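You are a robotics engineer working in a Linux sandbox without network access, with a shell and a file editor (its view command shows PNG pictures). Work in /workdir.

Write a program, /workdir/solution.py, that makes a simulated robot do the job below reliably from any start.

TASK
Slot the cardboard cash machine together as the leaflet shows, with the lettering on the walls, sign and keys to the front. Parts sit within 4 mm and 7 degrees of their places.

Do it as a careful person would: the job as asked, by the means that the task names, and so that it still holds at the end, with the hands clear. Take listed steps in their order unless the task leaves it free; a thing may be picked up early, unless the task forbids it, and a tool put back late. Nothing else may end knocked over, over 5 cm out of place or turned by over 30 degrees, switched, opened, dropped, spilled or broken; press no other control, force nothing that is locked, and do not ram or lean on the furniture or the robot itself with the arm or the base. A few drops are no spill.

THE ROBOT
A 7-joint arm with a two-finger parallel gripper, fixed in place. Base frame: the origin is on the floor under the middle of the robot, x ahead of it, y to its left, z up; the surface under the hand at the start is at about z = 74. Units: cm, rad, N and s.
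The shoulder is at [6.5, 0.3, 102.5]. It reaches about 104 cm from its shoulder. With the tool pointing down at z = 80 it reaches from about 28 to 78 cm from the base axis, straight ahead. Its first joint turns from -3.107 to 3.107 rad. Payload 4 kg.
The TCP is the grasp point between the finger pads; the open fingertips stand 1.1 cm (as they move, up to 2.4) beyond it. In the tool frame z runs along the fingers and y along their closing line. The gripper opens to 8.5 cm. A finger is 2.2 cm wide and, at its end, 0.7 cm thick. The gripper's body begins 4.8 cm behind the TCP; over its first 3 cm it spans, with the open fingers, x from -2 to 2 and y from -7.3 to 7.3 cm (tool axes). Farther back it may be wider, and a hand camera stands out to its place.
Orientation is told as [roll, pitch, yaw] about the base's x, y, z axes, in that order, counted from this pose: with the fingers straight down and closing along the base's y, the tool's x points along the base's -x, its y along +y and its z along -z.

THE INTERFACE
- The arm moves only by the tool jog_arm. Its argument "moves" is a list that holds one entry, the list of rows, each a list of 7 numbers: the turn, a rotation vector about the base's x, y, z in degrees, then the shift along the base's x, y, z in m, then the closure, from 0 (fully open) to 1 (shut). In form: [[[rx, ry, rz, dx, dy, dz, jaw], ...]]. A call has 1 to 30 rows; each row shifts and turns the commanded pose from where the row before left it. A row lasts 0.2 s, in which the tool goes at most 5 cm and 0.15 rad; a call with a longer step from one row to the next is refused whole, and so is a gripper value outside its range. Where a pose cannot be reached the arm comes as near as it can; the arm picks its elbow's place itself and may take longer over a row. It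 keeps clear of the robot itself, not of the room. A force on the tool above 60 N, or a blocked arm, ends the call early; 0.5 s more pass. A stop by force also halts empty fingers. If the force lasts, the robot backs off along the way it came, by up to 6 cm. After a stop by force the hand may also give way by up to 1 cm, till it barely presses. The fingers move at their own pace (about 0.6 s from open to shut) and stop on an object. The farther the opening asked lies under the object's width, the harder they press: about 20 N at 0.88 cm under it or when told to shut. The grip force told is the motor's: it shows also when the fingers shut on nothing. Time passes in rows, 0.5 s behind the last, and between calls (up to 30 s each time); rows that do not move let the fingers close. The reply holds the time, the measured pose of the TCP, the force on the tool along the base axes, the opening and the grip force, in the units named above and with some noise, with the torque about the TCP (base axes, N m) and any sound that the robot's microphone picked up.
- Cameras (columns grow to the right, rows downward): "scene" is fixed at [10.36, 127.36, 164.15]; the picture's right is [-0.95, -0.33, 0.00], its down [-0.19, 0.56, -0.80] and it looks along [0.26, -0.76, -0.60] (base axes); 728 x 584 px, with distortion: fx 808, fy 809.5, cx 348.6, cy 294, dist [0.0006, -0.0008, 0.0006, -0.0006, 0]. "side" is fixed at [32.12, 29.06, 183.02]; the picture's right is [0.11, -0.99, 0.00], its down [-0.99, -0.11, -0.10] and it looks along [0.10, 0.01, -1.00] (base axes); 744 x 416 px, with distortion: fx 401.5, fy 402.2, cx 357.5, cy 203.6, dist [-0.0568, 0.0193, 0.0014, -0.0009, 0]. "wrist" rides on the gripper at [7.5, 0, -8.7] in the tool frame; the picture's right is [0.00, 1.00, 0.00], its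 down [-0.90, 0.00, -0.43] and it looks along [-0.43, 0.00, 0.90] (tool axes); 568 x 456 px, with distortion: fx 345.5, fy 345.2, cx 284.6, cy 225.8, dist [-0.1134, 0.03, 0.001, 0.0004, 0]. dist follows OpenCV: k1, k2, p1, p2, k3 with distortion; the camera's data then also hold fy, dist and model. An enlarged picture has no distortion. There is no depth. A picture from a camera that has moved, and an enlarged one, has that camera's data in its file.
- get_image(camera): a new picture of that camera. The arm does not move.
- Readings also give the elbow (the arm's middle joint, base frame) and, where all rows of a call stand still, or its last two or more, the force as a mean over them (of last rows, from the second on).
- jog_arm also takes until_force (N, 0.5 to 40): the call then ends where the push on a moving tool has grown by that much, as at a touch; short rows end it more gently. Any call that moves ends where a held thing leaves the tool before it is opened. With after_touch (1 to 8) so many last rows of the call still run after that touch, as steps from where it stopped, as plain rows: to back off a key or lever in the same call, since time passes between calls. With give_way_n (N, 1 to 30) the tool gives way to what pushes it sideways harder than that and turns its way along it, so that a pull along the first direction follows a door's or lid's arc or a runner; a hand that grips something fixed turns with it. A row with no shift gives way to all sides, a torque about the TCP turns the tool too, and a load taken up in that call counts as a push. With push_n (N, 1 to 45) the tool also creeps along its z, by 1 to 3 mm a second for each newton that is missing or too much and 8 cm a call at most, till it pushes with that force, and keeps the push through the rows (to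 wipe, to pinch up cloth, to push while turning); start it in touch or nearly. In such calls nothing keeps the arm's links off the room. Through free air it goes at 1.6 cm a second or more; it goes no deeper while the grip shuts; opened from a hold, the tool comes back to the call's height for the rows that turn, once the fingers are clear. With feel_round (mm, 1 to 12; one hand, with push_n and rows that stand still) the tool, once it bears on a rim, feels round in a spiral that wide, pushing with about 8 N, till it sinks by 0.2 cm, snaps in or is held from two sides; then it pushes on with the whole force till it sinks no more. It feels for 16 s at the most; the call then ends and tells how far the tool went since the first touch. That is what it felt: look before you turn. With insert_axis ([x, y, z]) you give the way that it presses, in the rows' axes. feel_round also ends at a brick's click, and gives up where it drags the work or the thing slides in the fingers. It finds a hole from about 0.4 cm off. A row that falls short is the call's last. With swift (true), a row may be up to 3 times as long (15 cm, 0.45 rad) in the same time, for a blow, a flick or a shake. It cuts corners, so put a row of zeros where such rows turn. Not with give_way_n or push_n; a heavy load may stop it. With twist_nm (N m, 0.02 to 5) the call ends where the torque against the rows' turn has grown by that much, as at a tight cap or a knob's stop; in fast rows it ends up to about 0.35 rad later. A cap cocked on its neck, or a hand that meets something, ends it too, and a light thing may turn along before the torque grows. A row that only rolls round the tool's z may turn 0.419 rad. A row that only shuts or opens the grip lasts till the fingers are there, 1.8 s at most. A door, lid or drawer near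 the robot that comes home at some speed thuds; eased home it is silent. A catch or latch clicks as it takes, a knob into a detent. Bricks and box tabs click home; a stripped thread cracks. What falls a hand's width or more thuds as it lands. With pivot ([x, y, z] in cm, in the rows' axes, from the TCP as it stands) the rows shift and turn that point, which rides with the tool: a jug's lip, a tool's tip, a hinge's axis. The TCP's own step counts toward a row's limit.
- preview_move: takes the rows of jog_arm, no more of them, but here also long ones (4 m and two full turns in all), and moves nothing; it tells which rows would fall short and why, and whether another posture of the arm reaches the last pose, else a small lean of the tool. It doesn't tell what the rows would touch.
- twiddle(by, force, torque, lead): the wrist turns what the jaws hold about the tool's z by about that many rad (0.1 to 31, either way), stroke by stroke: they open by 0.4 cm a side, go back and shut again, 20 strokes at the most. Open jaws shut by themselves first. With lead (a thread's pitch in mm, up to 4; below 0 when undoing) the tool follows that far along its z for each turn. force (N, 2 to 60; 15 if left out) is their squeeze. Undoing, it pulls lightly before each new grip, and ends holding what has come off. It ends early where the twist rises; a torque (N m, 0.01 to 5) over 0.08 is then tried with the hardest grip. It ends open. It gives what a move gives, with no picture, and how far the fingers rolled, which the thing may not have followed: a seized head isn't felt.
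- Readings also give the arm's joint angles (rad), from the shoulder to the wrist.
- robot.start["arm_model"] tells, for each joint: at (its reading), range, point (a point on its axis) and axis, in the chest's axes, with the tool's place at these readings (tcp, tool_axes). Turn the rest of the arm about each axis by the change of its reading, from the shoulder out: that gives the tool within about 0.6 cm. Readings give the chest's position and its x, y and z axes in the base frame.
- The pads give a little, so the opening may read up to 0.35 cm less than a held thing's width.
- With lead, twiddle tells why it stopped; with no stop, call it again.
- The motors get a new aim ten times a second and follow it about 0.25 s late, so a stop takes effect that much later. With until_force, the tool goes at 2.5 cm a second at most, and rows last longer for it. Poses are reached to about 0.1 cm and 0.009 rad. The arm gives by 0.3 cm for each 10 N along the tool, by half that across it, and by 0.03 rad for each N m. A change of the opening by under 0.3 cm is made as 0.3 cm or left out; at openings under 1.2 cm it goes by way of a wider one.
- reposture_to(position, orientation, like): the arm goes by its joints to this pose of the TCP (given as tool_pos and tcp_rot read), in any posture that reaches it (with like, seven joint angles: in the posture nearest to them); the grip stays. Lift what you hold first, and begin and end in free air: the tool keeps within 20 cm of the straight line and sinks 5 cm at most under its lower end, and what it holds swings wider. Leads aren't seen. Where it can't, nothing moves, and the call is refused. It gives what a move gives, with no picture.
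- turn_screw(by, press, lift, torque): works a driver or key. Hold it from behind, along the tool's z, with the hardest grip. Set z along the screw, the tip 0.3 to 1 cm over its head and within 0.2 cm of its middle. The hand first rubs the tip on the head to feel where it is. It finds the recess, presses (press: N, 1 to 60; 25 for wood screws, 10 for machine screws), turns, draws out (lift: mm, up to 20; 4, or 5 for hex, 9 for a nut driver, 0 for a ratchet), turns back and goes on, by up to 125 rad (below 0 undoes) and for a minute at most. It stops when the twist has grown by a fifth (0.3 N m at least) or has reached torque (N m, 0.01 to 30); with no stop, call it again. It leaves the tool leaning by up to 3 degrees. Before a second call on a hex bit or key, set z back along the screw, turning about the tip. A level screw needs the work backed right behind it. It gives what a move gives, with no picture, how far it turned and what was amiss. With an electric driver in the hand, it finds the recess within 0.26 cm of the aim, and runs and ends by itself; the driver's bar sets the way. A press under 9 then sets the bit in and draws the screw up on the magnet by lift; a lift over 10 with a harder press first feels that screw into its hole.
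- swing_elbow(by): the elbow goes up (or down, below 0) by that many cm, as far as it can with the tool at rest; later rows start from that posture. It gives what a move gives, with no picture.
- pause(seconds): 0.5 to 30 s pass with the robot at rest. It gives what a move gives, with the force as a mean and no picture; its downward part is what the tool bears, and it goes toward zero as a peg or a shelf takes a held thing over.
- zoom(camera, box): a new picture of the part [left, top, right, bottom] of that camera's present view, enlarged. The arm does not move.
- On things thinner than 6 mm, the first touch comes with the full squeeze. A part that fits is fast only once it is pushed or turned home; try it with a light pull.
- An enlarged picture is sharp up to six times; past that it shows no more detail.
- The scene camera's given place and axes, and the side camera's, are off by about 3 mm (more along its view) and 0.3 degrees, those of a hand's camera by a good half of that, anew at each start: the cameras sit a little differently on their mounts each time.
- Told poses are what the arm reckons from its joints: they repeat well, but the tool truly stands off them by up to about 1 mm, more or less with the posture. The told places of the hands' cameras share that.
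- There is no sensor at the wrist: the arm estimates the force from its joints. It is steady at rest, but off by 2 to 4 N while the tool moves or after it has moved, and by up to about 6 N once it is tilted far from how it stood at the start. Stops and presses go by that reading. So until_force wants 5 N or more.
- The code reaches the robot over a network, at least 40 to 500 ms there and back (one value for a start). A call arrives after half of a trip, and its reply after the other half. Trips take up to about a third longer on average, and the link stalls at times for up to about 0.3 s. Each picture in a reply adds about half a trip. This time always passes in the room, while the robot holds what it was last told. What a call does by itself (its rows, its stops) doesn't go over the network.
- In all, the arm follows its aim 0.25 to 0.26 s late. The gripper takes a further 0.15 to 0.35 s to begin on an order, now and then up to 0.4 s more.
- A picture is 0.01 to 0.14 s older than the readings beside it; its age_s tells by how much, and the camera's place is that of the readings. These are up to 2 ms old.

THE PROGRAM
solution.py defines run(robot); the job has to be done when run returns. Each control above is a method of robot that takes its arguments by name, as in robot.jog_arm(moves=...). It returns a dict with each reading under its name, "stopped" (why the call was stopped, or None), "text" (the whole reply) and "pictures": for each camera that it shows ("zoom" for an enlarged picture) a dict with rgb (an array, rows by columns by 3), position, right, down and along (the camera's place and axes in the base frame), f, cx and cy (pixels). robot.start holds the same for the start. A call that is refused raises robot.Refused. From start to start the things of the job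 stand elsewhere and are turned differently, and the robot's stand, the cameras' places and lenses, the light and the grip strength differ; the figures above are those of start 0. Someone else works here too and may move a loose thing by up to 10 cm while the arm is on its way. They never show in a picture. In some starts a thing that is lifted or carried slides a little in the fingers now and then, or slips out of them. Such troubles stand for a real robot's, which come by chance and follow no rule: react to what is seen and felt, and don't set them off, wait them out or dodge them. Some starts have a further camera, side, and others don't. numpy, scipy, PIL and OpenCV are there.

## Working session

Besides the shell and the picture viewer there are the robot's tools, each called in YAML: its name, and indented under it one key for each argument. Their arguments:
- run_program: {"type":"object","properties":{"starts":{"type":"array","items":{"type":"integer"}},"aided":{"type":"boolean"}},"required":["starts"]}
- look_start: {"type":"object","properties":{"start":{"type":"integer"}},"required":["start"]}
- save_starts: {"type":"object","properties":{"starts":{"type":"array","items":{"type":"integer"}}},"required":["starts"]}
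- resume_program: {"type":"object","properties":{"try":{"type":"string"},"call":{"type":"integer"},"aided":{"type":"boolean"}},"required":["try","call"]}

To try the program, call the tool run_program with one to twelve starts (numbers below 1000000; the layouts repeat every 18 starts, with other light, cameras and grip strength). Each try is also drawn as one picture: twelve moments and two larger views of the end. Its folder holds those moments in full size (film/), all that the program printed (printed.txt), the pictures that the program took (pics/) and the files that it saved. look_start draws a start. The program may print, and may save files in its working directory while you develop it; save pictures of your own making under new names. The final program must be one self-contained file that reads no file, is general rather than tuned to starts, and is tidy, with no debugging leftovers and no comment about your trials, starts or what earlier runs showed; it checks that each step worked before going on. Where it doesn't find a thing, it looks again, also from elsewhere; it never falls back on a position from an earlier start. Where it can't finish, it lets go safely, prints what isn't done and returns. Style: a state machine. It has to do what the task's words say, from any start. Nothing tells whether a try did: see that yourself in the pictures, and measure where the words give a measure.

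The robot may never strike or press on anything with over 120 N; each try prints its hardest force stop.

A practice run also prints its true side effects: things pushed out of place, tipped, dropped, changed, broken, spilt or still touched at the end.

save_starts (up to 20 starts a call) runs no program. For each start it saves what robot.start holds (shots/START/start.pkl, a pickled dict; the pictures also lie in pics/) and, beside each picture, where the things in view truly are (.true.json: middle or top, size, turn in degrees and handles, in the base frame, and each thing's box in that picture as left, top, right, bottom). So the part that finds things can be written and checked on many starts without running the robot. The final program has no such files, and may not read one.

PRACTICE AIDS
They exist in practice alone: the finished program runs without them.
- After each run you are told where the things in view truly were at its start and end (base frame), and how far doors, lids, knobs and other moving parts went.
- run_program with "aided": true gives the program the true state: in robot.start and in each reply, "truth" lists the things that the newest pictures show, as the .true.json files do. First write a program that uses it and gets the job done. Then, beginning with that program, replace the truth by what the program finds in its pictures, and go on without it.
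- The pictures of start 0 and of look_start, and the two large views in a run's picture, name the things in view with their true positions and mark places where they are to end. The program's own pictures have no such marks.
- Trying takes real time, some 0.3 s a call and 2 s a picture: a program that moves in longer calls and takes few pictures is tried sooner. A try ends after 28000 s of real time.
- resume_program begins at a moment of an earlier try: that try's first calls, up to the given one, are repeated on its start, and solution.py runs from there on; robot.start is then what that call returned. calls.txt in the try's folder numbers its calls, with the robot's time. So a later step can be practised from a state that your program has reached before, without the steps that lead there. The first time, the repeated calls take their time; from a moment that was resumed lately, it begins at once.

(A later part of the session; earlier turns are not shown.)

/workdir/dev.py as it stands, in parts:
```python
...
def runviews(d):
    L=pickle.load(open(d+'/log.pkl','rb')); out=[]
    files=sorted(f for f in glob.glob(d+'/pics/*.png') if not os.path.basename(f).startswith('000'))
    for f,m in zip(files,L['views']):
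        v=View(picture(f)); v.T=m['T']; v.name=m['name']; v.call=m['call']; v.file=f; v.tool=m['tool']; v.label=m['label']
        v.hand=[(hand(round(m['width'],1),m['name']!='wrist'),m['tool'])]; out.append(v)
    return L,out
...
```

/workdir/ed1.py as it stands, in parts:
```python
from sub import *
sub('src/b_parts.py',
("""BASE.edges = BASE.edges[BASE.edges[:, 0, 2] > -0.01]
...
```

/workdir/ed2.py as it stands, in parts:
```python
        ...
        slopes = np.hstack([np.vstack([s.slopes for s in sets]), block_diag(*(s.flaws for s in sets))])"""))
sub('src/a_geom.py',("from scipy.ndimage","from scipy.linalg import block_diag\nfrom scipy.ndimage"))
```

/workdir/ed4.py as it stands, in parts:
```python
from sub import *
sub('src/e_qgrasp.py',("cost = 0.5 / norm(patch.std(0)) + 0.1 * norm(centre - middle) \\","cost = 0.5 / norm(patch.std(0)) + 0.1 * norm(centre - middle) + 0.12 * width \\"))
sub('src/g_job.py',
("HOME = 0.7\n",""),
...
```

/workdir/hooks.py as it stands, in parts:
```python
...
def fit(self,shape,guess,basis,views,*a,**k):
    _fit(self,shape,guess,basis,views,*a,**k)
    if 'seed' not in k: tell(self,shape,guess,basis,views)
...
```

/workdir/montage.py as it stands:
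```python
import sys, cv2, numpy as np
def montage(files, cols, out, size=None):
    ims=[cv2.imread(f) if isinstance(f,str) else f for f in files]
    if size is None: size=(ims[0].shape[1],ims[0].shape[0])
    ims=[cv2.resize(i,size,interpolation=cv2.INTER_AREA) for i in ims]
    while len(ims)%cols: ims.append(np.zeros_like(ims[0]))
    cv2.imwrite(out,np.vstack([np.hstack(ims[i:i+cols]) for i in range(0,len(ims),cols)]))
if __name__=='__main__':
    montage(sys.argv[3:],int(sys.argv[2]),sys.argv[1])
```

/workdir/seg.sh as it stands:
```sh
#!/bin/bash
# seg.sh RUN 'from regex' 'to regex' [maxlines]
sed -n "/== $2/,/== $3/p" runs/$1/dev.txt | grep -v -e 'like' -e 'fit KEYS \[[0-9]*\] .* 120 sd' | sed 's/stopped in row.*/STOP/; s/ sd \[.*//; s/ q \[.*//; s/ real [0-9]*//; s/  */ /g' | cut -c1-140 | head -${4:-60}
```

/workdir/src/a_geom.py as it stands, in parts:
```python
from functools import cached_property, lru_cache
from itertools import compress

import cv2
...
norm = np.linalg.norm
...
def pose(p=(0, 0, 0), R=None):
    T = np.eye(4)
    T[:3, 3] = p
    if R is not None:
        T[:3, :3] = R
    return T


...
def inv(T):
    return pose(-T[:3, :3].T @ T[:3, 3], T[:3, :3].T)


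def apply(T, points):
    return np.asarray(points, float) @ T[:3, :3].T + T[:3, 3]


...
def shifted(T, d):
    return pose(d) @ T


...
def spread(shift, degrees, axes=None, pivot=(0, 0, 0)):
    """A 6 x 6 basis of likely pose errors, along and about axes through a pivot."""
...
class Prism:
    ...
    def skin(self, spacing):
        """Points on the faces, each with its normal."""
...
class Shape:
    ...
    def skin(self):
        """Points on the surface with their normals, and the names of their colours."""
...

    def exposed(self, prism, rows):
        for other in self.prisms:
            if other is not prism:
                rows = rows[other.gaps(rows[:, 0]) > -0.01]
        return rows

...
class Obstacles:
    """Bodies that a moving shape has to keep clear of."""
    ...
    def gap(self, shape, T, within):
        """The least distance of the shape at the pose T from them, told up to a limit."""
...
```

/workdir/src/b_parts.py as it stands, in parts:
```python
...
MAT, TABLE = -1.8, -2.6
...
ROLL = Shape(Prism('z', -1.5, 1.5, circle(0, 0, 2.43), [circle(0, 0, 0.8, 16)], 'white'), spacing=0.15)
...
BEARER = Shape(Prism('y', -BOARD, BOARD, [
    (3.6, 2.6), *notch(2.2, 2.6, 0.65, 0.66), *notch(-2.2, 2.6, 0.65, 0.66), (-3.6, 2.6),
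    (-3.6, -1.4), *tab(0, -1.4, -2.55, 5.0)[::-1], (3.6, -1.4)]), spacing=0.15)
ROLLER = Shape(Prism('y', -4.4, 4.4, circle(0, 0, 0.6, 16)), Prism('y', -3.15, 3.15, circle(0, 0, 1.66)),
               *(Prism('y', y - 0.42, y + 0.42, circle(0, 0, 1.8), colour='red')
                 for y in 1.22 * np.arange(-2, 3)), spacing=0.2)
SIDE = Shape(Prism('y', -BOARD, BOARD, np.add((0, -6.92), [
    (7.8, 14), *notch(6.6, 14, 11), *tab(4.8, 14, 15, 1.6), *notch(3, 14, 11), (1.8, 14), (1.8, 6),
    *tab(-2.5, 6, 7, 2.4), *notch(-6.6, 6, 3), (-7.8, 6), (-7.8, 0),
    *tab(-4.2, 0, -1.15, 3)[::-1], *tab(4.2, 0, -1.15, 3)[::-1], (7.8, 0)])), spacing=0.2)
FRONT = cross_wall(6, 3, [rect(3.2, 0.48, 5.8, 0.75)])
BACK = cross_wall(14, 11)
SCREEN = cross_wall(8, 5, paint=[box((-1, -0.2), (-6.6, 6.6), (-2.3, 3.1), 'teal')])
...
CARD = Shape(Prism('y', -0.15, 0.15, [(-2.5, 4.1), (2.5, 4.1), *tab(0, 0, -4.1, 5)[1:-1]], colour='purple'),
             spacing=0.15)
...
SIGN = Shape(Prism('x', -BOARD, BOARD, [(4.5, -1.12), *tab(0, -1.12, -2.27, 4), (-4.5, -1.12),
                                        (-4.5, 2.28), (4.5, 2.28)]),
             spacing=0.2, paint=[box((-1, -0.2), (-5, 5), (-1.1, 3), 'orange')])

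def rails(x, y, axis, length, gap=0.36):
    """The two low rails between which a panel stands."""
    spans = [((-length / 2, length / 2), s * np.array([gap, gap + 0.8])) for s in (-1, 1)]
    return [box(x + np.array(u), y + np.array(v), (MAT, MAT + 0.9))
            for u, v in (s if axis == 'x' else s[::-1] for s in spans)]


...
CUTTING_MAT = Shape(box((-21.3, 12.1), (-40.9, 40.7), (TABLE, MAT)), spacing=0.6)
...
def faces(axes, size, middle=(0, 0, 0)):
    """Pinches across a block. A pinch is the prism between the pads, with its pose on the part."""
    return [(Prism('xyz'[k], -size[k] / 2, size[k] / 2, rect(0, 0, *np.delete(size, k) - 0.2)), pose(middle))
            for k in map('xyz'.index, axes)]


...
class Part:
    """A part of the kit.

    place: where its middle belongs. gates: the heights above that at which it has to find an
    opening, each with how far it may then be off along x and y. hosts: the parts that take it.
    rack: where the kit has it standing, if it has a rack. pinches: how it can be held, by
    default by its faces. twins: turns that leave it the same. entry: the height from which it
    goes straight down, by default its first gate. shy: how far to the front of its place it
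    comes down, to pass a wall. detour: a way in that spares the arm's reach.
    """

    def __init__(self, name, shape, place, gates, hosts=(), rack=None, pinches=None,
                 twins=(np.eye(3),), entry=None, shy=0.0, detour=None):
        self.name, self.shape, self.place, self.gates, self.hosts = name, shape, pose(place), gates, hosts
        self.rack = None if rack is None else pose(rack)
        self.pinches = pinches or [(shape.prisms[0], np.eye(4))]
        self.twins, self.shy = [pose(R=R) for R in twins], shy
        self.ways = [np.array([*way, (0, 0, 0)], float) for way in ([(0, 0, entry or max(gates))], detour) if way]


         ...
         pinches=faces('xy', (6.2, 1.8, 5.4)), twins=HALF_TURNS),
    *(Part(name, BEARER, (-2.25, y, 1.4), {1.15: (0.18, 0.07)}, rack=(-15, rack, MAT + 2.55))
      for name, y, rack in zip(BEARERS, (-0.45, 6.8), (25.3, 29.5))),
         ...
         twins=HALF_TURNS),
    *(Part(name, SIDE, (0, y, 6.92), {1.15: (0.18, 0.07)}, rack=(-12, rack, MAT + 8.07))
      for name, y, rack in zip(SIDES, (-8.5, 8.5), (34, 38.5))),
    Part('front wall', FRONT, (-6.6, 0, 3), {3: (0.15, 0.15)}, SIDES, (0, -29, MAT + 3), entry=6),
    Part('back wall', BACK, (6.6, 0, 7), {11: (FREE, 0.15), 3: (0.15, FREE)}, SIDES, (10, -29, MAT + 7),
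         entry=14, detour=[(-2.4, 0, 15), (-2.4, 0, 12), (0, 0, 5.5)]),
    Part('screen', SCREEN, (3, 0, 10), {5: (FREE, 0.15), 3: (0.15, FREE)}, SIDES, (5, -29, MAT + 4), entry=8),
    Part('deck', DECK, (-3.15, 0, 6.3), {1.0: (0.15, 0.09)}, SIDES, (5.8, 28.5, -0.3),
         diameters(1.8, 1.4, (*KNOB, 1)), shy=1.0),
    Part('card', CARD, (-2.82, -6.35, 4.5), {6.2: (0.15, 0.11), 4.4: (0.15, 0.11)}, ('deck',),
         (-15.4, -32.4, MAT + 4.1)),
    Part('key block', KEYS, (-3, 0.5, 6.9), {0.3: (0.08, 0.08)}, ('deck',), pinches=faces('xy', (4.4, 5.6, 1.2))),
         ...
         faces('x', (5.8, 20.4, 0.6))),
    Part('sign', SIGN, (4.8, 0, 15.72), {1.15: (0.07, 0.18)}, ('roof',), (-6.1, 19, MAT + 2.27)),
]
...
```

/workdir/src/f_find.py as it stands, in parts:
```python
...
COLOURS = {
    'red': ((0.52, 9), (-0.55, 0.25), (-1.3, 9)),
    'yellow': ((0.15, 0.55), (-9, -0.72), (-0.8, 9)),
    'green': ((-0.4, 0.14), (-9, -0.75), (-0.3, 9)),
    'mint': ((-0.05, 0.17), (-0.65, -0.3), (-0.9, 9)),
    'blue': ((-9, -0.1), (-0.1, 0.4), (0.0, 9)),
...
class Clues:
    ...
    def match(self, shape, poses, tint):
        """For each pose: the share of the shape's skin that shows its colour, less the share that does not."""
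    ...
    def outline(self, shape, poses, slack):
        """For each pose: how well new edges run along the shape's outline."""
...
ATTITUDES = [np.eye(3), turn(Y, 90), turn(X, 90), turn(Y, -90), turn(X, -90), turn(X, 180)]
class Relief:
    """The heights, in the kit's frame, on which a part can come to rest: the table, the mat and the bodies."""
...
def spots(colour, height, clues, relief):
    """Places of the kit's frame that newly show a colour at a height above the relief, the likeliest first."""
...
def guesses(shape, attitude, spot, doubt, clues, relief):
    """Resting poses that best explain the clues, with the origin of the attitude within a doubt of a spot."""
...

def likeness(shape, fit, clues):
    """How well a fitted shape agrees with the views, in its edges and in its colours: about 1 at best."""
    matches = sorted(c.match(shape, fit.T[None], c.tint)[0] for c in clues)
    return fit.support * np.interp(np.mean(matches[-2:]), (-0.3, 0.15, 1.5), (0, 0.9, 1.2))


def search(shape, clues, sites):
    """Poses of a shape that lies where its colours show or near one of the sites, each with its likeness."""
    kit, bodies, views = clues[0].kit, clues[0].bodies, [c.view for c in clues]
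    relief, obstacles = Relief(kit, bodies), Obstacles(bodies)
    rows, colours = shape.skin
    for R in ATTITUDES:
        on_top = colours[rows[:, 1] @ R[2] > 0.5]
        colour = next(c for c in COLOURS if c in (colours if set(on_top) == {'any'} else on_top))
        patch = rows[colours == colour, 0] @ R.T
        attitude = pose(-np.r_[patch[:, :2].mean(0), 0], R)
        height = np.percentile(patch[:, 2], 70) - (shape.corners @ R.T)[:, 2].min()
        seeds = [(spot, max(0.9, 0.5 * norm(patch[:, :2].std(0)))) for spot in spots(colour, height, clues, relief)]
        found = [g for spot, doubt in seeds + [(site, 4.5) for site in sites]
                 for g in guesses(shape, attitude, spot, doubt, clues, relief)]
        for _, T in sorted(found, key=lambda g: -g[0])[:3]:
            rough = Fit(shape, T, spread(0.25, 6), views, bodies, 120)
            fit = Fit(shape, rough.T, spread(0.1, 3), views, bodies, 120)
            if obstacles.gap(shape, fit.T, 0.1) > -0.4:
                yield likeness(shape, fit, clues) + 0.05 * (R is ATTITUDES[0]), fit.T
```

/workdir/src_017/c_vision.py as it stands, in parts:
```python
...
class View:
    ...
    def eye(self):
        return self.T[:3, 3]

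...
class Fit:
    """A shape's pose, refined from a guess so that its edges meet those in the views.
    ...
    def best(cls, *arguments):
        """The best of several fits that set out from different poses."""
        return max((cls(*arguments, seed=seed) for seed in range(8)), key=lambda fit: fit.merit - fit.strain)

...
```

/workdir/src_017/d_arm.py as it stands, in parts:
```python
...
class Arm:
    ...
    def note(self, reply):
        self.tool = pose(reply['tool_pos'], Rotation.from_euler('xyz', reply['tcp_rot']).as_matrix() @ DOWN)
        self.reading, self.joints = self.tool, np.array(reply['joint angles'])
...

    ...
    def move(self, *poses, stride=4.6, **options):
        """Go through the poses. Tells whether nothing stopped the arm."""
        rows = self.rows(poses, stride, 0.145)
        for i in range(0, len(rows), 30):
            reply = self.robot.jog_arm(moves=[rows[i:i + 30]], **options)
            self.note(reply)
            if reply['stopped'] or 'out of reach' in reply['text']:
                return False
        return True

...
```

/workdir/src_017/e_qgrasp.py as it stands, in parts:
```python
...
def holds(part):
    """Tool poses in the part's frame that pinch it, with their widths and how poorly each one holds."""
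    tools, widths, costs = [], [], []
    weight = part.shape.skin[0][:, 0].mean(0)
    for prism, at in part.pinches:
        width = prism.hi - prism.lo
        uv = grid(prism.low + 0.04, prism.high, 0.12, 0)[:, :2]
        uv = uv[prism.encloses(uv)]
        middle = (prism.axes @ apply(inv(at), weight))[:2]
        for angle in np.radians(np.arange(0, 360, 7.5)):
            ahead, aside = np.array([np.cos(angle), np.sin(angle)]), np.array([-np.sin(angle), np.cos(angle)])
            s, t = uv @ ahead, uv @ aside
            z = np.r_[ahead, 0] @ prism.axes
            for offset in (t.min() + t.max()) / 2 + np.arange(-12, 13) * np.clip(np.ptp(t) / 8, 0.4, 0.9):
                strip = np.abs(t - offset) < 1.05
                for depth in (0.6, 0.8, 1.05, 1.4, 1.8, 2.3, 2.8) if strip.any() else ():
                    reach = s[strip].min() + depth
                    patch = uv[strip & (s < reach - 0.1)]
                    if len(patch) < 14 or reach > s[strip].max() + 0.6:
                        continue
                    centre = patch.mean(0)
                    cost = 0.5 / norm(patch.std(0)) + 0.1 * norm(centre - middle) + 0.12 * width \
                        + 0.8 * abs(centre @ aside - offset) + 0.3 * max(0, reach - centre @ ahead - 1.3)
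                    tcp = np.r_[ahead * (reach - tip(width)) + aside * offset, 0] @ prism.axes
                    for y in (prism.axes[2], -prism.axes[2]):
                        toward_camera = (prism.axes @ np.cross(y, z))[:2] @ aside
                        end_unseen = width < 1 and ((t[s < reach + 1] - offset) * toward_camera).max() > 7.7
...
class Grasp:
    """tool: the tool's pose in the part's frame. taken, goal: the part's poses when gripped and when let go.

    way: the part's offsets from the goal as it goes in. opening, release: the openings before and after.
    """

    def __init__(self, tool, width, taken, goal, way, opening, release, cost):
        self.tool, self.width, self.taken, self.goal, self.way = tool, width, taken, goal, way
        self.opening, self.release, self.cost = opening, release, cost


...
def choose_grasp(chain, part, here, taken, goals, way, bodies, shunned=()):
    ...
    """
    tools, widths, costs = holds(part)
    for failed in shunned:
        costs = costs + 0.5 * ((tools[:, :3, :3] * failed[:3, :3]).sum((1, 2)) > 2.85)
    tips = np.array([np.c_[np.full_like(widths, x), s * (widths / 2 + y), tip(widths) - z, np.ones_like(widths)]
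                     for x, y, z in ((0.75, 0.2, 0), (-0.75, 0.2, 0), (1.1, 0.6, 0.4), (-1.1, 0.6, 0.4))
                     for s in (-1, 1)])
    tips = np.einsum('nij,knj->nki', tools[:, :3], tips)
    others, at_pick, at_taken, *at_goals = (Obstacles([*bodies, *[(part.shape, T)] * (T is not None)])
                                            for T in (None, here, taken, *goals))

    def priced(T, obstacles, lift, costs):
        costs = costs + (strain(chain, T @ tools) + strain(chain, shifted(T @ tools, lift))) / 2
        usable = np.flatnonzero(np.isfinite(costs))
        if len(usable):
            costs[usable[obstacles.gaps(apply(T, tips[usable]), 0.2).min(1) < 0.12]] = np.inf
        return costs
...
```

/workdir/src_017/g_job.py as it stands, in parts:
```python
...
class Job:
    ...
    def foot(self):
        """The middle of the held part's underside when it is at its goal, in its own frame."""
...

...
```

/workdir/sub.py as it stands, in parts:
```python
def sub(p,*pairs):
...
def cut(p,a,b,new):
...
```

```bash
cd /workdir && cat > e1.py <<'E'
from sub import *
sub('src/a_geom.py',
("from functools import cached_property, lru_cache\nfrom itertools import compress\n",
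 "from collections import Counter, defaultdict\nfrom functools import cached_property, lru_cache\nfrom itertools import compress\n"),
("""    def exposed(self, prism, rows):""",
'''    def foot(self, T):
        """The point under the origin that is level with the underside at the pose T, in the body's frame."""
        return T[2, :3] * (self.corners @ T[2, :3]).min()

    def exposed(self, prism, rows):'''))
sub('src/b_parts.py',
("""

def rails(x, y""","""PANELS = (BEARER, SIDE, FRONT, BACK, SCREEN, CARD, SIGN)
SPINDLES = {ROLL: 2, ROLLER: 1}


def rails(x, y"""),
("""rack: where the kit has it standing, if it has a rack. pinches: how it can be held, by
    default by its faces. twins: turns that leave it the same. entry: the height from which it
    goes straight down, by default its first gate. shy: how far to the front of its place it
    comes down, to pass a wall. detour: a way in that spares the arm's reach.
""","""rack: where the kit has it standing, if it has a rack. pinches: how it can be held, besides
    by its faces if it is a panel. twins: turns that leave it the same. entry: the height from
    which it goes straight down, by default its first gate. shy: how far to the front of its
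    place it comes down, to pass a wall. detour: a way in that spares the arm's reach.
"""),
("rack=None, pinches=None,","rack=None, pinches=(),"),
("self.pinches = pinches or [(shape.prisms[0], np.eye(4))]","self.pinches = [(shape.prisms[0], np.eye(4))] * (shape in PANELS) + list(pinches)"),
("""{1.15: (0.18, 0.07)}, rack=(-15, rack, MAT + 2.55))""","""{1.15: (0.18, 0.07)}, (), (-15, rack, MAT + 2.55),
           faces('x', (7.2, 0.72, 4), (0, 0, 0.6)))"""),
("""{1.15: (0.18, 0.07)}, rack=(-12, rack, MAT + 8.07))""","""{1.15: (0.18, 0.07)}, (), (-12, rack, MAT + 8.07),
           faces('x', (6, 0.72, 8), (4.8, 0, 3.08)))"""),
("(0, -29, MAT + 3), entry=6),","(0, -29, MAT + 3),\n         faces('z', (0.72, 14, 6)), entry=6),"),
("(5, -29, MAT + 4), entry=8),","(5, -29, MAT + 4),\n         faces('z', (0.72, 14, 8)), entry=8),"),
("(-15.4, -32.4, MAT + 4.1)),","(-15.4, -32.4, MAT + 4.1), faces('x', (5, 0.42, 7.4))),"),
("(-6.1, 19, MAT + 2.27)),","(-6.1, 19, MAT + 2.27),\n         faces('z', (0.72, 3.6, 4.55))),"))
sub('src/d_arm.py',
("""            self.note(reply)
            if reply['stopped'] or""","""            self.note(self.robot.pause(seconds=1) if 'left the tool' in (reply['stopped'] or '') else reply)
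            if reply['stopped'] or"""))
sub('src/e_qgrasp.py',
("    weight = part.shape.skin[0][:, 0].mean(0)\n",""),
("""        middle = (prism.axes @ apply(inv(at), weight))[:2]
""","""        middle = (prism.axes @ apply(inv(at), part.shape.middle))[:2]
        edgewise = width > 3 and np.ptp(uv, axis=0).min() < 0.7
        depths = (0.15, 0.3, 0.45) * int(edgewise) + (0.6, 0.8, 1.05, 1.4, 1.8, 2.3, 2.8)
"""),
("for depth in (0.6, 0.8, 1.05, 1.4, 1.8, 2.3, 2.8) if strip.any()","for depth in depths if strip.any()"),
("if len(patch) < 14 or","if len(patch) < (3 if edgewise else 14) or"),
("""                    cost = 0.5 / norm(patch.std(0)) + 0.1 * norm(centre - middle) + 0.12 * width \\
""","""                    cost = 0.5 / max(norm(patch.std(0)), 0.3) + 0.1 * norm(centre - middle) + 0.12 * width \\
                        + edgewise * (1.5 + 2 * max(0, 0.6 - depth) + 3 / len(patch)) \\
"""),
("""    way: the part's offsets from the goal as it goes in. opening, release: the openings before and after.
""","""    way: the part's offsets from the goal as it goes in. opening, release: the openings before and after.
    gates: as a part's, if the goal is not its place.
"""),
("self.opening, self.release, self.cost = opening, release, cost","self.opening, self.release, self.cost, self.gates = opening, release, cost, None"),
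("""    others, at_pick,""","""    bodies = [(shape, shifted(T, -0.07 * Z * (part.shape is CARD and shape is CUTTING_MAT))) for shape, T in bodies]
    others, at_pick,"""))
cut('src/f_find.py','def likeness(',None,'''def likeness(shape, fit, clues):
    """How well a fitted shape agrees with the views, in its edges and in its colours: about 1 at best."""
    matches = sorted(c.match(shape, fit.T[None], c.tint)[0] for c in clues)
    return fit.support * np.interp(np.mean(matches[-2:]), (-0.3, 0.15, 1.5), (0, 0.9, 1.2))


def conviction(shape, fit, clues):
    """The likeness, weighed with how much of the outline no other body accounts for."""
    outlines = sorted(c.outline(shape, fit.T[None], 1)[0] for c in clues)
    return 0.75 * likeness(shape, fit, clues) + 0.45 * np.mean(outlines[-2:]) + 0.015 * (fit.T[2, 2] > 0.9)


def search(shape, clues, sites):
    """For each attitude: fits of a shape that lies where its colours show, or near one of the sites."""
    bodies, views = clues[0].bodies, [c.view for c in clues]
    relief, obstacles = Relief(clues[0].kit, bodies), Obstacles(bodies)
    rows, colours = shape.skin
    for R in (R for R in ATTITUDES if steady(shape, R)):
        on_top = colours[rows[:, 1] @ R[2] > 0.5]
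        colour = next(c for c in COLOURS if c in (colours if set(on_top) == {'any'} else on_top))
        patch = rows[colours == colour, 0] @ R.T
        attitude = pose(-np.r_[patch[:, :2].mean(0), 0], R)
        height = np.percentile(patch[:, 2], 70) - (shape.corners @ R.T)[:, 2].min()
        seeds = [(spot, max(0.9, 0.5 * norm(patch[:, :2].std(0)))) for spot in spots(colour, height, clues, relief)]
        found = [g for spot, doubt in seeds + [(site, 4.5) for site in sites]
                 for g in guesses(shape, attitude, spot, doubt, clues, relief)]
        rough = (Fit(shape, T, spread(0.25, 6), views, bodies, 120) for _, T in sorted(found, key=lambda g: -g[0])[:3])
        fits = (Fit(shape, fit.T, spread(0.1, 3), views, bodies, 120) for fit in rough)
        yield [fit for fit in fits if obstacles.gap(shape, fit.T, 0.1) > -0.4]
''')
sub('src/f_find.py',("for R in (R for R in ATTITUDES if steady(shape, R)):","for R in ATTITUDES:"))
E
python e1.py; ./seg.sh 017_start34 'left side wall:verify' 'back wall:plan' 70 | cut -c1-190
```

```text
== left side wall:verify call 256
 fit group [257] [ 0.12 0.04 0.03 -0.10 -0.03 -0.04] 0.92/0.54 422
 fit group [258] [-0.12 -0.01 -0.13 -0.04 0.09 -0.01] 0.99/0.68 207
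 fit SIDE [257, 258] [-0.06 -0.09 0.01 0.15 0.04 0.20] 0.95/0.61 472
 seated left side wall [ 0.04 -0.14 -0.02 0.17 0.08 0.16]
== left side wall:choose call 258
== front wall:plan call 258
 choose_grasp c0.95 w0.6 o1.6 r1.7 tcp[ 0.00 -2.72 2.56] z[ 0.00 -0.00 -1.00] cam[ 0.00 -1.00 0.00] 1s
== front wall:approach call 258
 260 jog 20 t 357.7 [65.04, -7.65, 85.07] F [-2.2, -1.6, -0.6] w 1.68 0.0
 fit FRONT [261] [ 0.07 -0.09 0.00 -0.03 -0.51 -0.13] 1.00/0.70 151
== front wall:grip call 262
 263 jog 1 t 359.2 [65.07, -7.63, 84.65] F [-0.8, -0.8, 0.4] w 1.68 0.0 1s 
 264 jog 9 un=7 t 361.6 [65.02, -7.67, 80.8] F [0.0, -0.6, 0.9] w 1.68 0.1 3s 
 265 jog 2 un=7 t 362.6 [65.09, -7.79, 80.38] F [-0.4, -0.7, 0.2] w 1.68 0.1 1s 
 266 jog 1 t 363.8 [65.05, -7.8, 80.4] F [-2.3, -0.2, 0.5] w 0.59 21.5 3s 
 267 jog 3 t 365.0 off [ 6.67 -29.07 0.03] rot [-0.03 -0.50 -0.21] F [-1.2, -1.3, -2.5] w 0.59 21.0 4s 
== front wall:carry call 267
 269 jog 14 t 368.6 off [0.02 0.00 7.14] rot [0.32 0.01 0.19] F [-0.2, -0.2, -0.7] w 0.59 20.6
== front wall:align call 269
 fit group [270] [ 0.13 -0.01 0.04 0.02 0.03 -0.11] 0.85/0.48 500
 fit group [271] [-0.10 0.04 -0.12 0.03 0.07 -0.08] 0.82/0.48 500
 fit FRONT [270, 271] [ 0.04 0.02 0.03 -0.22 0.38 -0.07] 0.97/0.60 308
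 fit FRONT [270, 271] [-0.02 0.11 0.15 -0.06 0.31 -0.01] 0.92/0.57 312
 fit FRONT [270, 271] [ 0.02 0.00 -0.03 0.43 0.21 0.22] 0.96/0.58 314
 fit group [270, 271] [ 0.12 0.02 -0.00 0.01 0.04 -0.41] 0.72/0.43 599
== front wall:insert call 271
 272 jog 2 t 370.9 off [-0.04 0.01 6.45] rot [-0.36 0.33 0.15] F [-0.6, 0.4, -0.1] w 0.59 21.0 3s 
 273 jog 20 un=6 t 375.1 off [-0.06 -0.04 2.93] rot [-0.07 0.16 0.15] F [-4.0, -0.6, 0.2] w 0.59 21.4 13s STOP
 274 jog 15 un=9 t 376.6 off [-0.08 -0.01 2.75] rot [ 0.33 -0.07 0.32] F [-1.3, -0.7, 0.5] w 0.59 21.2 5s STOP
 275 jog 14 un=9 t 377.9 off [-0.10 0.01 2.59] rot [-0.18 0.33 0.15] F [-2.6, -0.5, -0.8] w 0.59 21.0 5s STOP
 276 jog 14 un=9 t 379.6 off [-0.10 0.01 2.19] rot [0.04 0.22 0.09] F [-2.9, -0.8, -0.7] w 0.59 21.4 7s STOP
 277 jog 12 un=9 t 380.9 off [-0.11 -0.00 2.05] rot [-0.07 0.33 -0.02] F [-1.2, -2.4, -0.8] w 0.59 21.2 5s STOP
 278 jog 15 un=6 t 382.7 off [-0.10 -0.00 2.01] rot [-0.18 0.45 0.15] F [-3.5, -1.8, -0.1] w 0.59 21.5 6s STOP
 279 jog 12 un=9 t 384.1 off [-0.09 -0.03 1.95] rot [-0.18 0.45 0.15] F [-3.6, -1.4, 0.2] w 0.59 20.9 5s STOP
 280 jog 15 un=6 t 385.8 off [-0.07 -0.01 2.03] rot [-0.18 0.45 0.15] F [-4.7, -1.5, -1.5] w 0.59 21.4 7s STOP
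 281 jog 12 un=9 t 387.1 off [-0.08 -0.02 1.95] rot [-0.18 0.45 0.15] F [-4.5, -2.4, 0.3] w 0.59 21.2 5s STOP
 282 jog 1 t 387.9 off [-0.02 -0.01 2.13] rot [-0.18 0.56 0.04] F [-2.9, -2.0, -1.5] w 0.59 20.9 3s 
== front wall:align call 282
 fit group [283] [0.05 0.00 0.09 0.01 0.00 0.01] 0.78/0.47 433
 fit group [284] [-0.01 0.07 -0.13 -0.07 0.18 -0.17] 0.82/0.48 500
 fit FRONT [283, 284] [ 0.00 -0.00 0.21 2.86 0.09 0.18] 0.91/0.55 296
 fit FRONT [283, 284] [-0.01 -0.08 0.27 3.55 0.24 0.22] 0.91/0.60 293
 fit FRONT [283, 284] [-0.01 0.00 -0.00 -0.00 0.11 0.00] 0.92/0.61 291
 fit group [283, 284] [ 0.15 0.04 -0.03 -0.02 0.07 0.20] 0.76/0.41 541
== front wall:insert call 284
 285 jog 9 t 391.8 off [0.21 0.07 6.47] rot [ 0.05 -0.32 0.08] F [-0.5, 0.2, -1.8] w 0.59 20.8
 286 jog 2 t 392.8 off [-0.12 -0.02 6.42] rot [ 0.16 -0.20 0.13] F [-1.0, 0.7, -0.4] w 0.59 21.2 2s 
 287 jog 20 un=6 t 397.2 off [0.06 0.09 2.76] rot [ 0.74 -0.49 0.14] F [-1.2, 0.6, 1.7] w 0.59 20.7 14s STOP
 288 jog 14 un=9 t 398.7 off [0.04 0.13 2.65] rot [ 0.45 -0.43 0.03] F [-1.1, 0.3, 1.2] w 0.59 20.5 6s STOP
 289 jog 17 un=6 t 400.8 off [-0.03 -0.20 2.22] rot [ 0.39 -0.14 -0.11] F [-1.0, 0.9, -0.5] w 0.59 20.8 8s STOP
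 290 jog 12 un=9 t 402.1 off [-0.04 -0.10 2.13] rot [ 0.56 -0.20 -0.10] F [-1.2, -2.5, 0.5] w 0.59 21.1 5s STOP
 291 jog 15 un=6 t 403.8 off [-0.01 -0.10 2.30] rot [ 0.28 -0.32 -0.21] F [-1.0, -0.6, -0.9] w 0.59 21.0 7s STOP
 292 jog 13 un=9 t 405.1 off [-0.01 -0.10 2.16] rot [ 0.45 -0.32 -0.15] F [-0.5, -0.4, 1.1] w 0.59 21.0 5s STOP
 293 jog 1 t 405.9 off [ 0.01 -0.20 2.35] rot [ 0.16 -0.32 -0.21] F [-0.7, 1.6, -1.8] w 0.59 21.0 3s 
== front wall:align call 293
 fit group [294] [ 0.07 -0.02 0.07 0.05 -0.01 0.05] 0.82/0.50 473
 fit group [295] [-0.04 0.05 -0.14 -0.03 0.13 -0.09] 0.66/0.39 500
 fit FRONT [294, 295] [ 0.01 -0.04 0.07 1.92 -0.18 0.02] 0.73/0.44 307
 fit FRONT [294, 295] [ 0.07 0.33 0.40 3.93 0.43 -0.03] 0.92/0.60 301
 fit FRONT [294, 295] [-0.00 -0.00 0.00 -0.08 0.14 -0.03] 0.93/0.62 298
 fit group [294, 295] [ 0.09 0.04 0.02 -0.01 0.00 -0.01] 0.54/0.25 504
== front wall:insert call 295
 296 jog 9 t 409.8 off [-0.06 -0.06 6.38] rot [-0.18 0.07 0.08] F [-1.3, -1.0, -1.5] w 0.59 20.9
 297 jog 20 un=6 t 414.4 off [-0.01 0.01 1.48] rot [-0.18 0.13 0.07] F [-1.2, -0.5, -0.9] w 0.59 20.9 12s 
 298 jog 10 un=6 t 416.7 off [-0.01 -0.01 0.41] rot [ 0.51 0.24 -0.12] F [-2.3, 0.4, -1.7] w 0.59 20.6 10s STOP
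 299 jog 5 un=9 t 418.5 off [ 0.02 -0.03 0.29] rot [ 0.39 -0.04 -0.19] F [-1.0, -0.9, 0.5] w 0.59 21.0 7s STOP
== front wall:release call 299
 300 jog 1 t 419.7 off [-0.02 -0.01 0.20] rot [-0.12 0.35 0.27] F [1.0, -1.9, -1.8] w 1.68 0.2 3s 
 301 jog 4 t 421.1 [58.57, 22.09, 87.46] F [-1.8, 0.5, -1.5] w 1.68 0.1 1s 
```

```bash
cd /workdir && ./seg.sh 017_start34 'front wall:verify' 'screen:plan' 75 | cut -c1-170 | grep -v "fit group" | head -60; cat t30.py
```

```text
== front wall:verify call 301
 fit FRONT [302, 303] [ 0.03 -0.08 -0.05 0.74 -0.09 -0.63] 0.92/0.62 365
!! front wall: it does not sit in its place
== front wall:recover call 303
 304 jog 4 t 423.6 [58.54, 22.64, 91.43] F [-2.1, -0.5, -2.0] w 2.28 0.2 2s 
== front wall:choose call 304
== front wall:plan call 304
 choose_grasp c0.96 w0.6 o1.6 r1.7 tcp[ 0.00 -2.72 2.56] z[ 0.00 -0.00 -1.00] cam[ 0.00 -1.00 0.00] 0s
== front wall:approach call 304
 306 jog 5 t 425.5 [58.54, 21.09, 87.09] F [-1.3, -0.7, -0.4] w 1.6 0.0 1s 
 fit FRONT [307] [ 0.13 -0.04 0.00 0.26 -1.51 0.18] 0.99/0.71 124
 fit FRONT [307] [-0.02 0.01 -0.01 0.20 0.56 -0.06] 0.96/0.72 110
== front wall:grip call 308
 309 jog 1 t 427.1 [58.59, 21.03, 86.74] F [-1.1, 0.0, 0.4] w 1.6 0.0 1s 
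 310 jog 9 un=7 t 429.6 [58.73, 21.1, 82.79] F [-1.6, 0.7, 0.1] w 1.6 0.0 2s 
 311 jog 1 un=7 t 430.4 [58.59, 21.22, 82.4] F [-1.6, -1.1, -0.5] w 1.6 0.0 1s 
 312 jog 1 t 436.0 [58.6, 21.21, 82.43] F [-1.5, -1.0, -0.2] w 0.59 7.8 17s 
 313 jog 1 t 437.3 [58.59, 21.21, 82.43] F [-1.6, -1.0, -0.7] w 1.0 0.1 4s 
 314 jog 1 t 438.7 [58.59, 21.21, 82.43] F [-1.5, -1.1, -0.5] w 0.59 21.1 3s 
== front wall:align call 314
 fit FRONT [315, 316] [ 0.07 0.02 0.04 -0.10 0.15 0.01] 0.89/0.59 287
 fit FRONT [315, 316] [ 0.08 -0.05 0.11 -0.74 0.09 -0.16] 0.88/0.58 286
 fit FRONT [315, 316] [ 0.00 0.00 0.01 -0.07 0.00 -0.02] 0.88/0.58 287
== front wall:insert call 316
 317 jog 2 t 441.1 off [0.01 0.02 0.48] rot [ 0.65 -0.10 -0.01] F [-1.3, -2.3, -0.5] w 0.59 20.2 7s 
 318 jog 2 t 442.1 off [ 0.02 -0.02 0.41] rot [0.08 0.07 0.11] F [-3.0, -3.0, 2.7] w 0.59 20.6 4s 
 319 jog 5 un=6 t 443.8 off [ 0.07 -0.07 0.26] rot [-0.03 0.07 0.11] F [-2.2, 0.1, 0.2] w 0.59 21.3 6s STOP
 320 jog 4 un=9 t 445.2 off [0.08 0.01 0.24] rot [-0.03 -0.16 0.22] F [-2.6, -2.1, 8.1] w 0.59 20.5 6s 
== front wall:release call 320
 321 jog 1 t 446.8 off [0.06 0.00 0.25] rot [-0.03 -0.16 0.22] F [-1.1, -1.2, -1.8] w 1.68 0.0 4s 
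 322 jog 4 t 448.2 [58.41, 21.44, 86.45] F [0.6, -0.4, -1.8] w 1.68 0.0 2s 
== front wall:verify call 322
 fit FRONT [323, 324] [-0.11 0.07 0.07 1.82 0.39 0.08] 0.93/0.62 362
!! front wall: it does not sit in its place
== front wall:recover call 324
 325 jog 4 t 450.8 [58.38, 21.52, 90.5] F [-1.3, -0.6, -2.2] w 2.28 0.1 2s 
== front wall:choose call 325
== front wall:plan call 325
 choose_grasp c1.22 w0.6 o1.6 r1.7 tcp[ 0.00 -2.68 2.97] z[ 0.00 -0.38 -0.92] cam[ 0.00 -0.92 0.38] 0s
== front wall:approach call 325
 327 jog 5 t 452.7 [58.49, 22.95, 87.22] F [-1.1, -1.7, -1.8] w 1.6 0.0 1s 
 fit FRONT [328] [ 0.18 -0.05 0.01 0.67 -0.95 0.06] 1.00/0.77 123
 fit FRONT [328] [ 0.00 -0.00 -0.00 0.09 -0.01 0.00] 1.00/0.77 123
== front wall:grip call 329
 330 jog 1 t 454.3 [58.53, 22.77, 86.88] F [-1.9, -0.4, -1.5] w 1.6 0.0 1s 
 331 jog 9 un=7 t 456.8 [58.62, 21.45, 83.18] F [-0.5, 0.1, -0.3] w 1.6 0.0 2s 
 332 jog 1 un=7 t 457.6 [58.55, 21.31, 82.81] F [-1.6, -1.2, -1.0] w 1.6 0.0 1s 
 333 jog 1 t 458.8 [58.52, 21.32, 82.83] F [-2.2, -0.9, -0.1] w 0.59 21.2 3s 
== front wall:align call 333
 fit FRONT [334, 335] [ 0.07 -0.02 0.03 -0.57 0.32 -0.37] 0.86/0.58 275
 fit FRONT [334, 335] [ 0.07 0.02 0.14 -0.93 0.22 -0.35] 0.89/0.59 275
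 fit FRONT [334, 335] [-0.00 0.00 0.00 -0.06 0.13 -0.04] 0.87/0.59 273
== front wall:insert call 335
 336 jog 2 t 461.1 off [0.14 0.01 0.50] rot [ 0.41 -0.29 -0.33] F [-1.7, -0.8, 1.8] w 0.59 20.6 8s 
 337 jog 2 t 462.1 off [-0.01 0.03 0.33] rot [0.12 0.09 0.04] F [-0.2, -2.2, 0.5] w 0.59 21.7 4s 
 338 jog 5 un=6 t 463.6 off [-0.01 0.00 0.22] rot [0.01 0.09 0.04] F [-1.0, -1.9, -0.1] w 0.59 21.2 6s STOP
 339 jog 4 un=9 t 465.3 off [ 0.01 -0.02 0.21] rot [-0.28 0.19 0.05] F [-1.9, -2.4, -0.3] w 0.59 21.4 6s STOP
== front wall:release call 339
 340 jog 1 t 466.3 off [ 0.01 -0.02 0.20] rot [-0.28 0.19 0.05] F [-2.0, -1.8, -1.2] w 1.68 0.0 2s 
 341 jog 4 t 467.7 [58.36, 23.19, 87.15] F [-0.8, -1.4, -2.4] w 1.68 0.0 2s 
from replay import *
from multiprocessing import Pool
def one(run):
    out=[]
    for j in moments(run,'align',['front wall','back wall','screen','deck','roof'],True):
        b=j.bench; p=j.part; T=j.arm.tool@inv(j.grasp.tool)
        views,kit=b.close_up(p,T)
        views=views[:1]
        base=Fit(BASE,b.kit,spread((0.15, 0.15, 0.08), (0.08, 0.08, 0.15)),views,b.bodies()[4:]+[(p.shape,T)],500)
        s=f'{p.name[:5]} n{base.count} dy{(inv(b.kit)@base.T)[1,3]:.2f}/{(inv(b.kit)@kit)[1,3]:.2f}:'
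        for n in SIDES:
            q=PART[n]
            f=Fit.best(SIDE,base.T@q.place,spread((.05,.03,.03),(2,.1,.2),pivot=-7.2*Z),views,b.bodies(q,kit=base.T)[3:]+[(p.shape,T)])
            s+=f' {show(inv(base.T@q.place)@f.T)[3]:.1f}({f.support:.2f},{f.count})'
        out.append(s)
    return run[4:]+' '+' | '.join(out)
if __name__=='__main__':
    for s in Pool(4).imap(one,[os.path.basename(d) for d in sorted(glob.glob('runs/01[67]*'))]): print(s)
```

```bash
cd /workdir && cat t12.py && ls runs/017_start34/pics | sed -n '60,90p' | tr '\n' ' ' && cat > t34.py <<'E'
from dev import *
L,V=runviews('runs/017_start34')
ims=[v.rgb[...,::-1].clip(0,255).astype(np.uint8) for v in V if v.call in (257,258,270,271,323,324)]
ims=[cv2.resize(i,(640,512)) for i in ims]
cv2.imwrite('v/o.png',np.vstack([np.hstack(ims[0::2]),np.hstack(ims[1::2])]))
E
python t34.py
```

```text
from dev import *
import sys
def fits(run,calls,out,cols=3,size=(640,512),raw=False):
    L,V=runviews(run); ims=[]
    for c in calls:
        v=next(v for v in V if v.call==c)
        im=np.ascontiguousarray(cv2.imread(v.file))
        if not raw:
            last={}
            for f in L['fits']:
                for cc,px,w in f['matches']:
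                    if cc==c: last[f['name']]=(px,w)
            for px,w in last.values():
                for q,ww in zip(px,w): cv2.circle(im,tuple(np.rint(q*16).astype(int)),14,(0,255,0) if ww>.15 else (0,0,255),-1,cv2.LINE_AA,4)
        cv2.putText(im,f'{c} {v.label}',(5,18),0,0.6,(255,255,0),2)
        ims.append(im)
    montage(ims,cols,out,size)
if __name__=='__main__':
    a=[x for x in sys.argv[2:] if x!='raw']
    fits('runs/'+sys.argv[1],[int(x) for x in a],'v/o.png',cols=2 if len(a) in(2,4) else min(3,len(a)),raw='raw' in sys.argv)
097_zoom.png 098_zoom.json 098_zoom.png 105_zoom.json 105_zoom.png 106_zoom.json 106_zoom.png 110_zoom.json 110_zoom.png 111_zoom.json 111_zoom.png 120_zoom.json 120_zoom.png 121_zoom.json 121_zoom.png 129_zoom.json 129_zoom.png 130_zoom.json 130_zoom.png 133_zoom.json 133_zoom.png 134_zoom.json 134_zoom.png 143_zoom.json 143_zoom.png 144_zoom.json 144_zoom.png 152_zoom.json 152_zoom.png 153_zoom.json 153_zoom.png 
```

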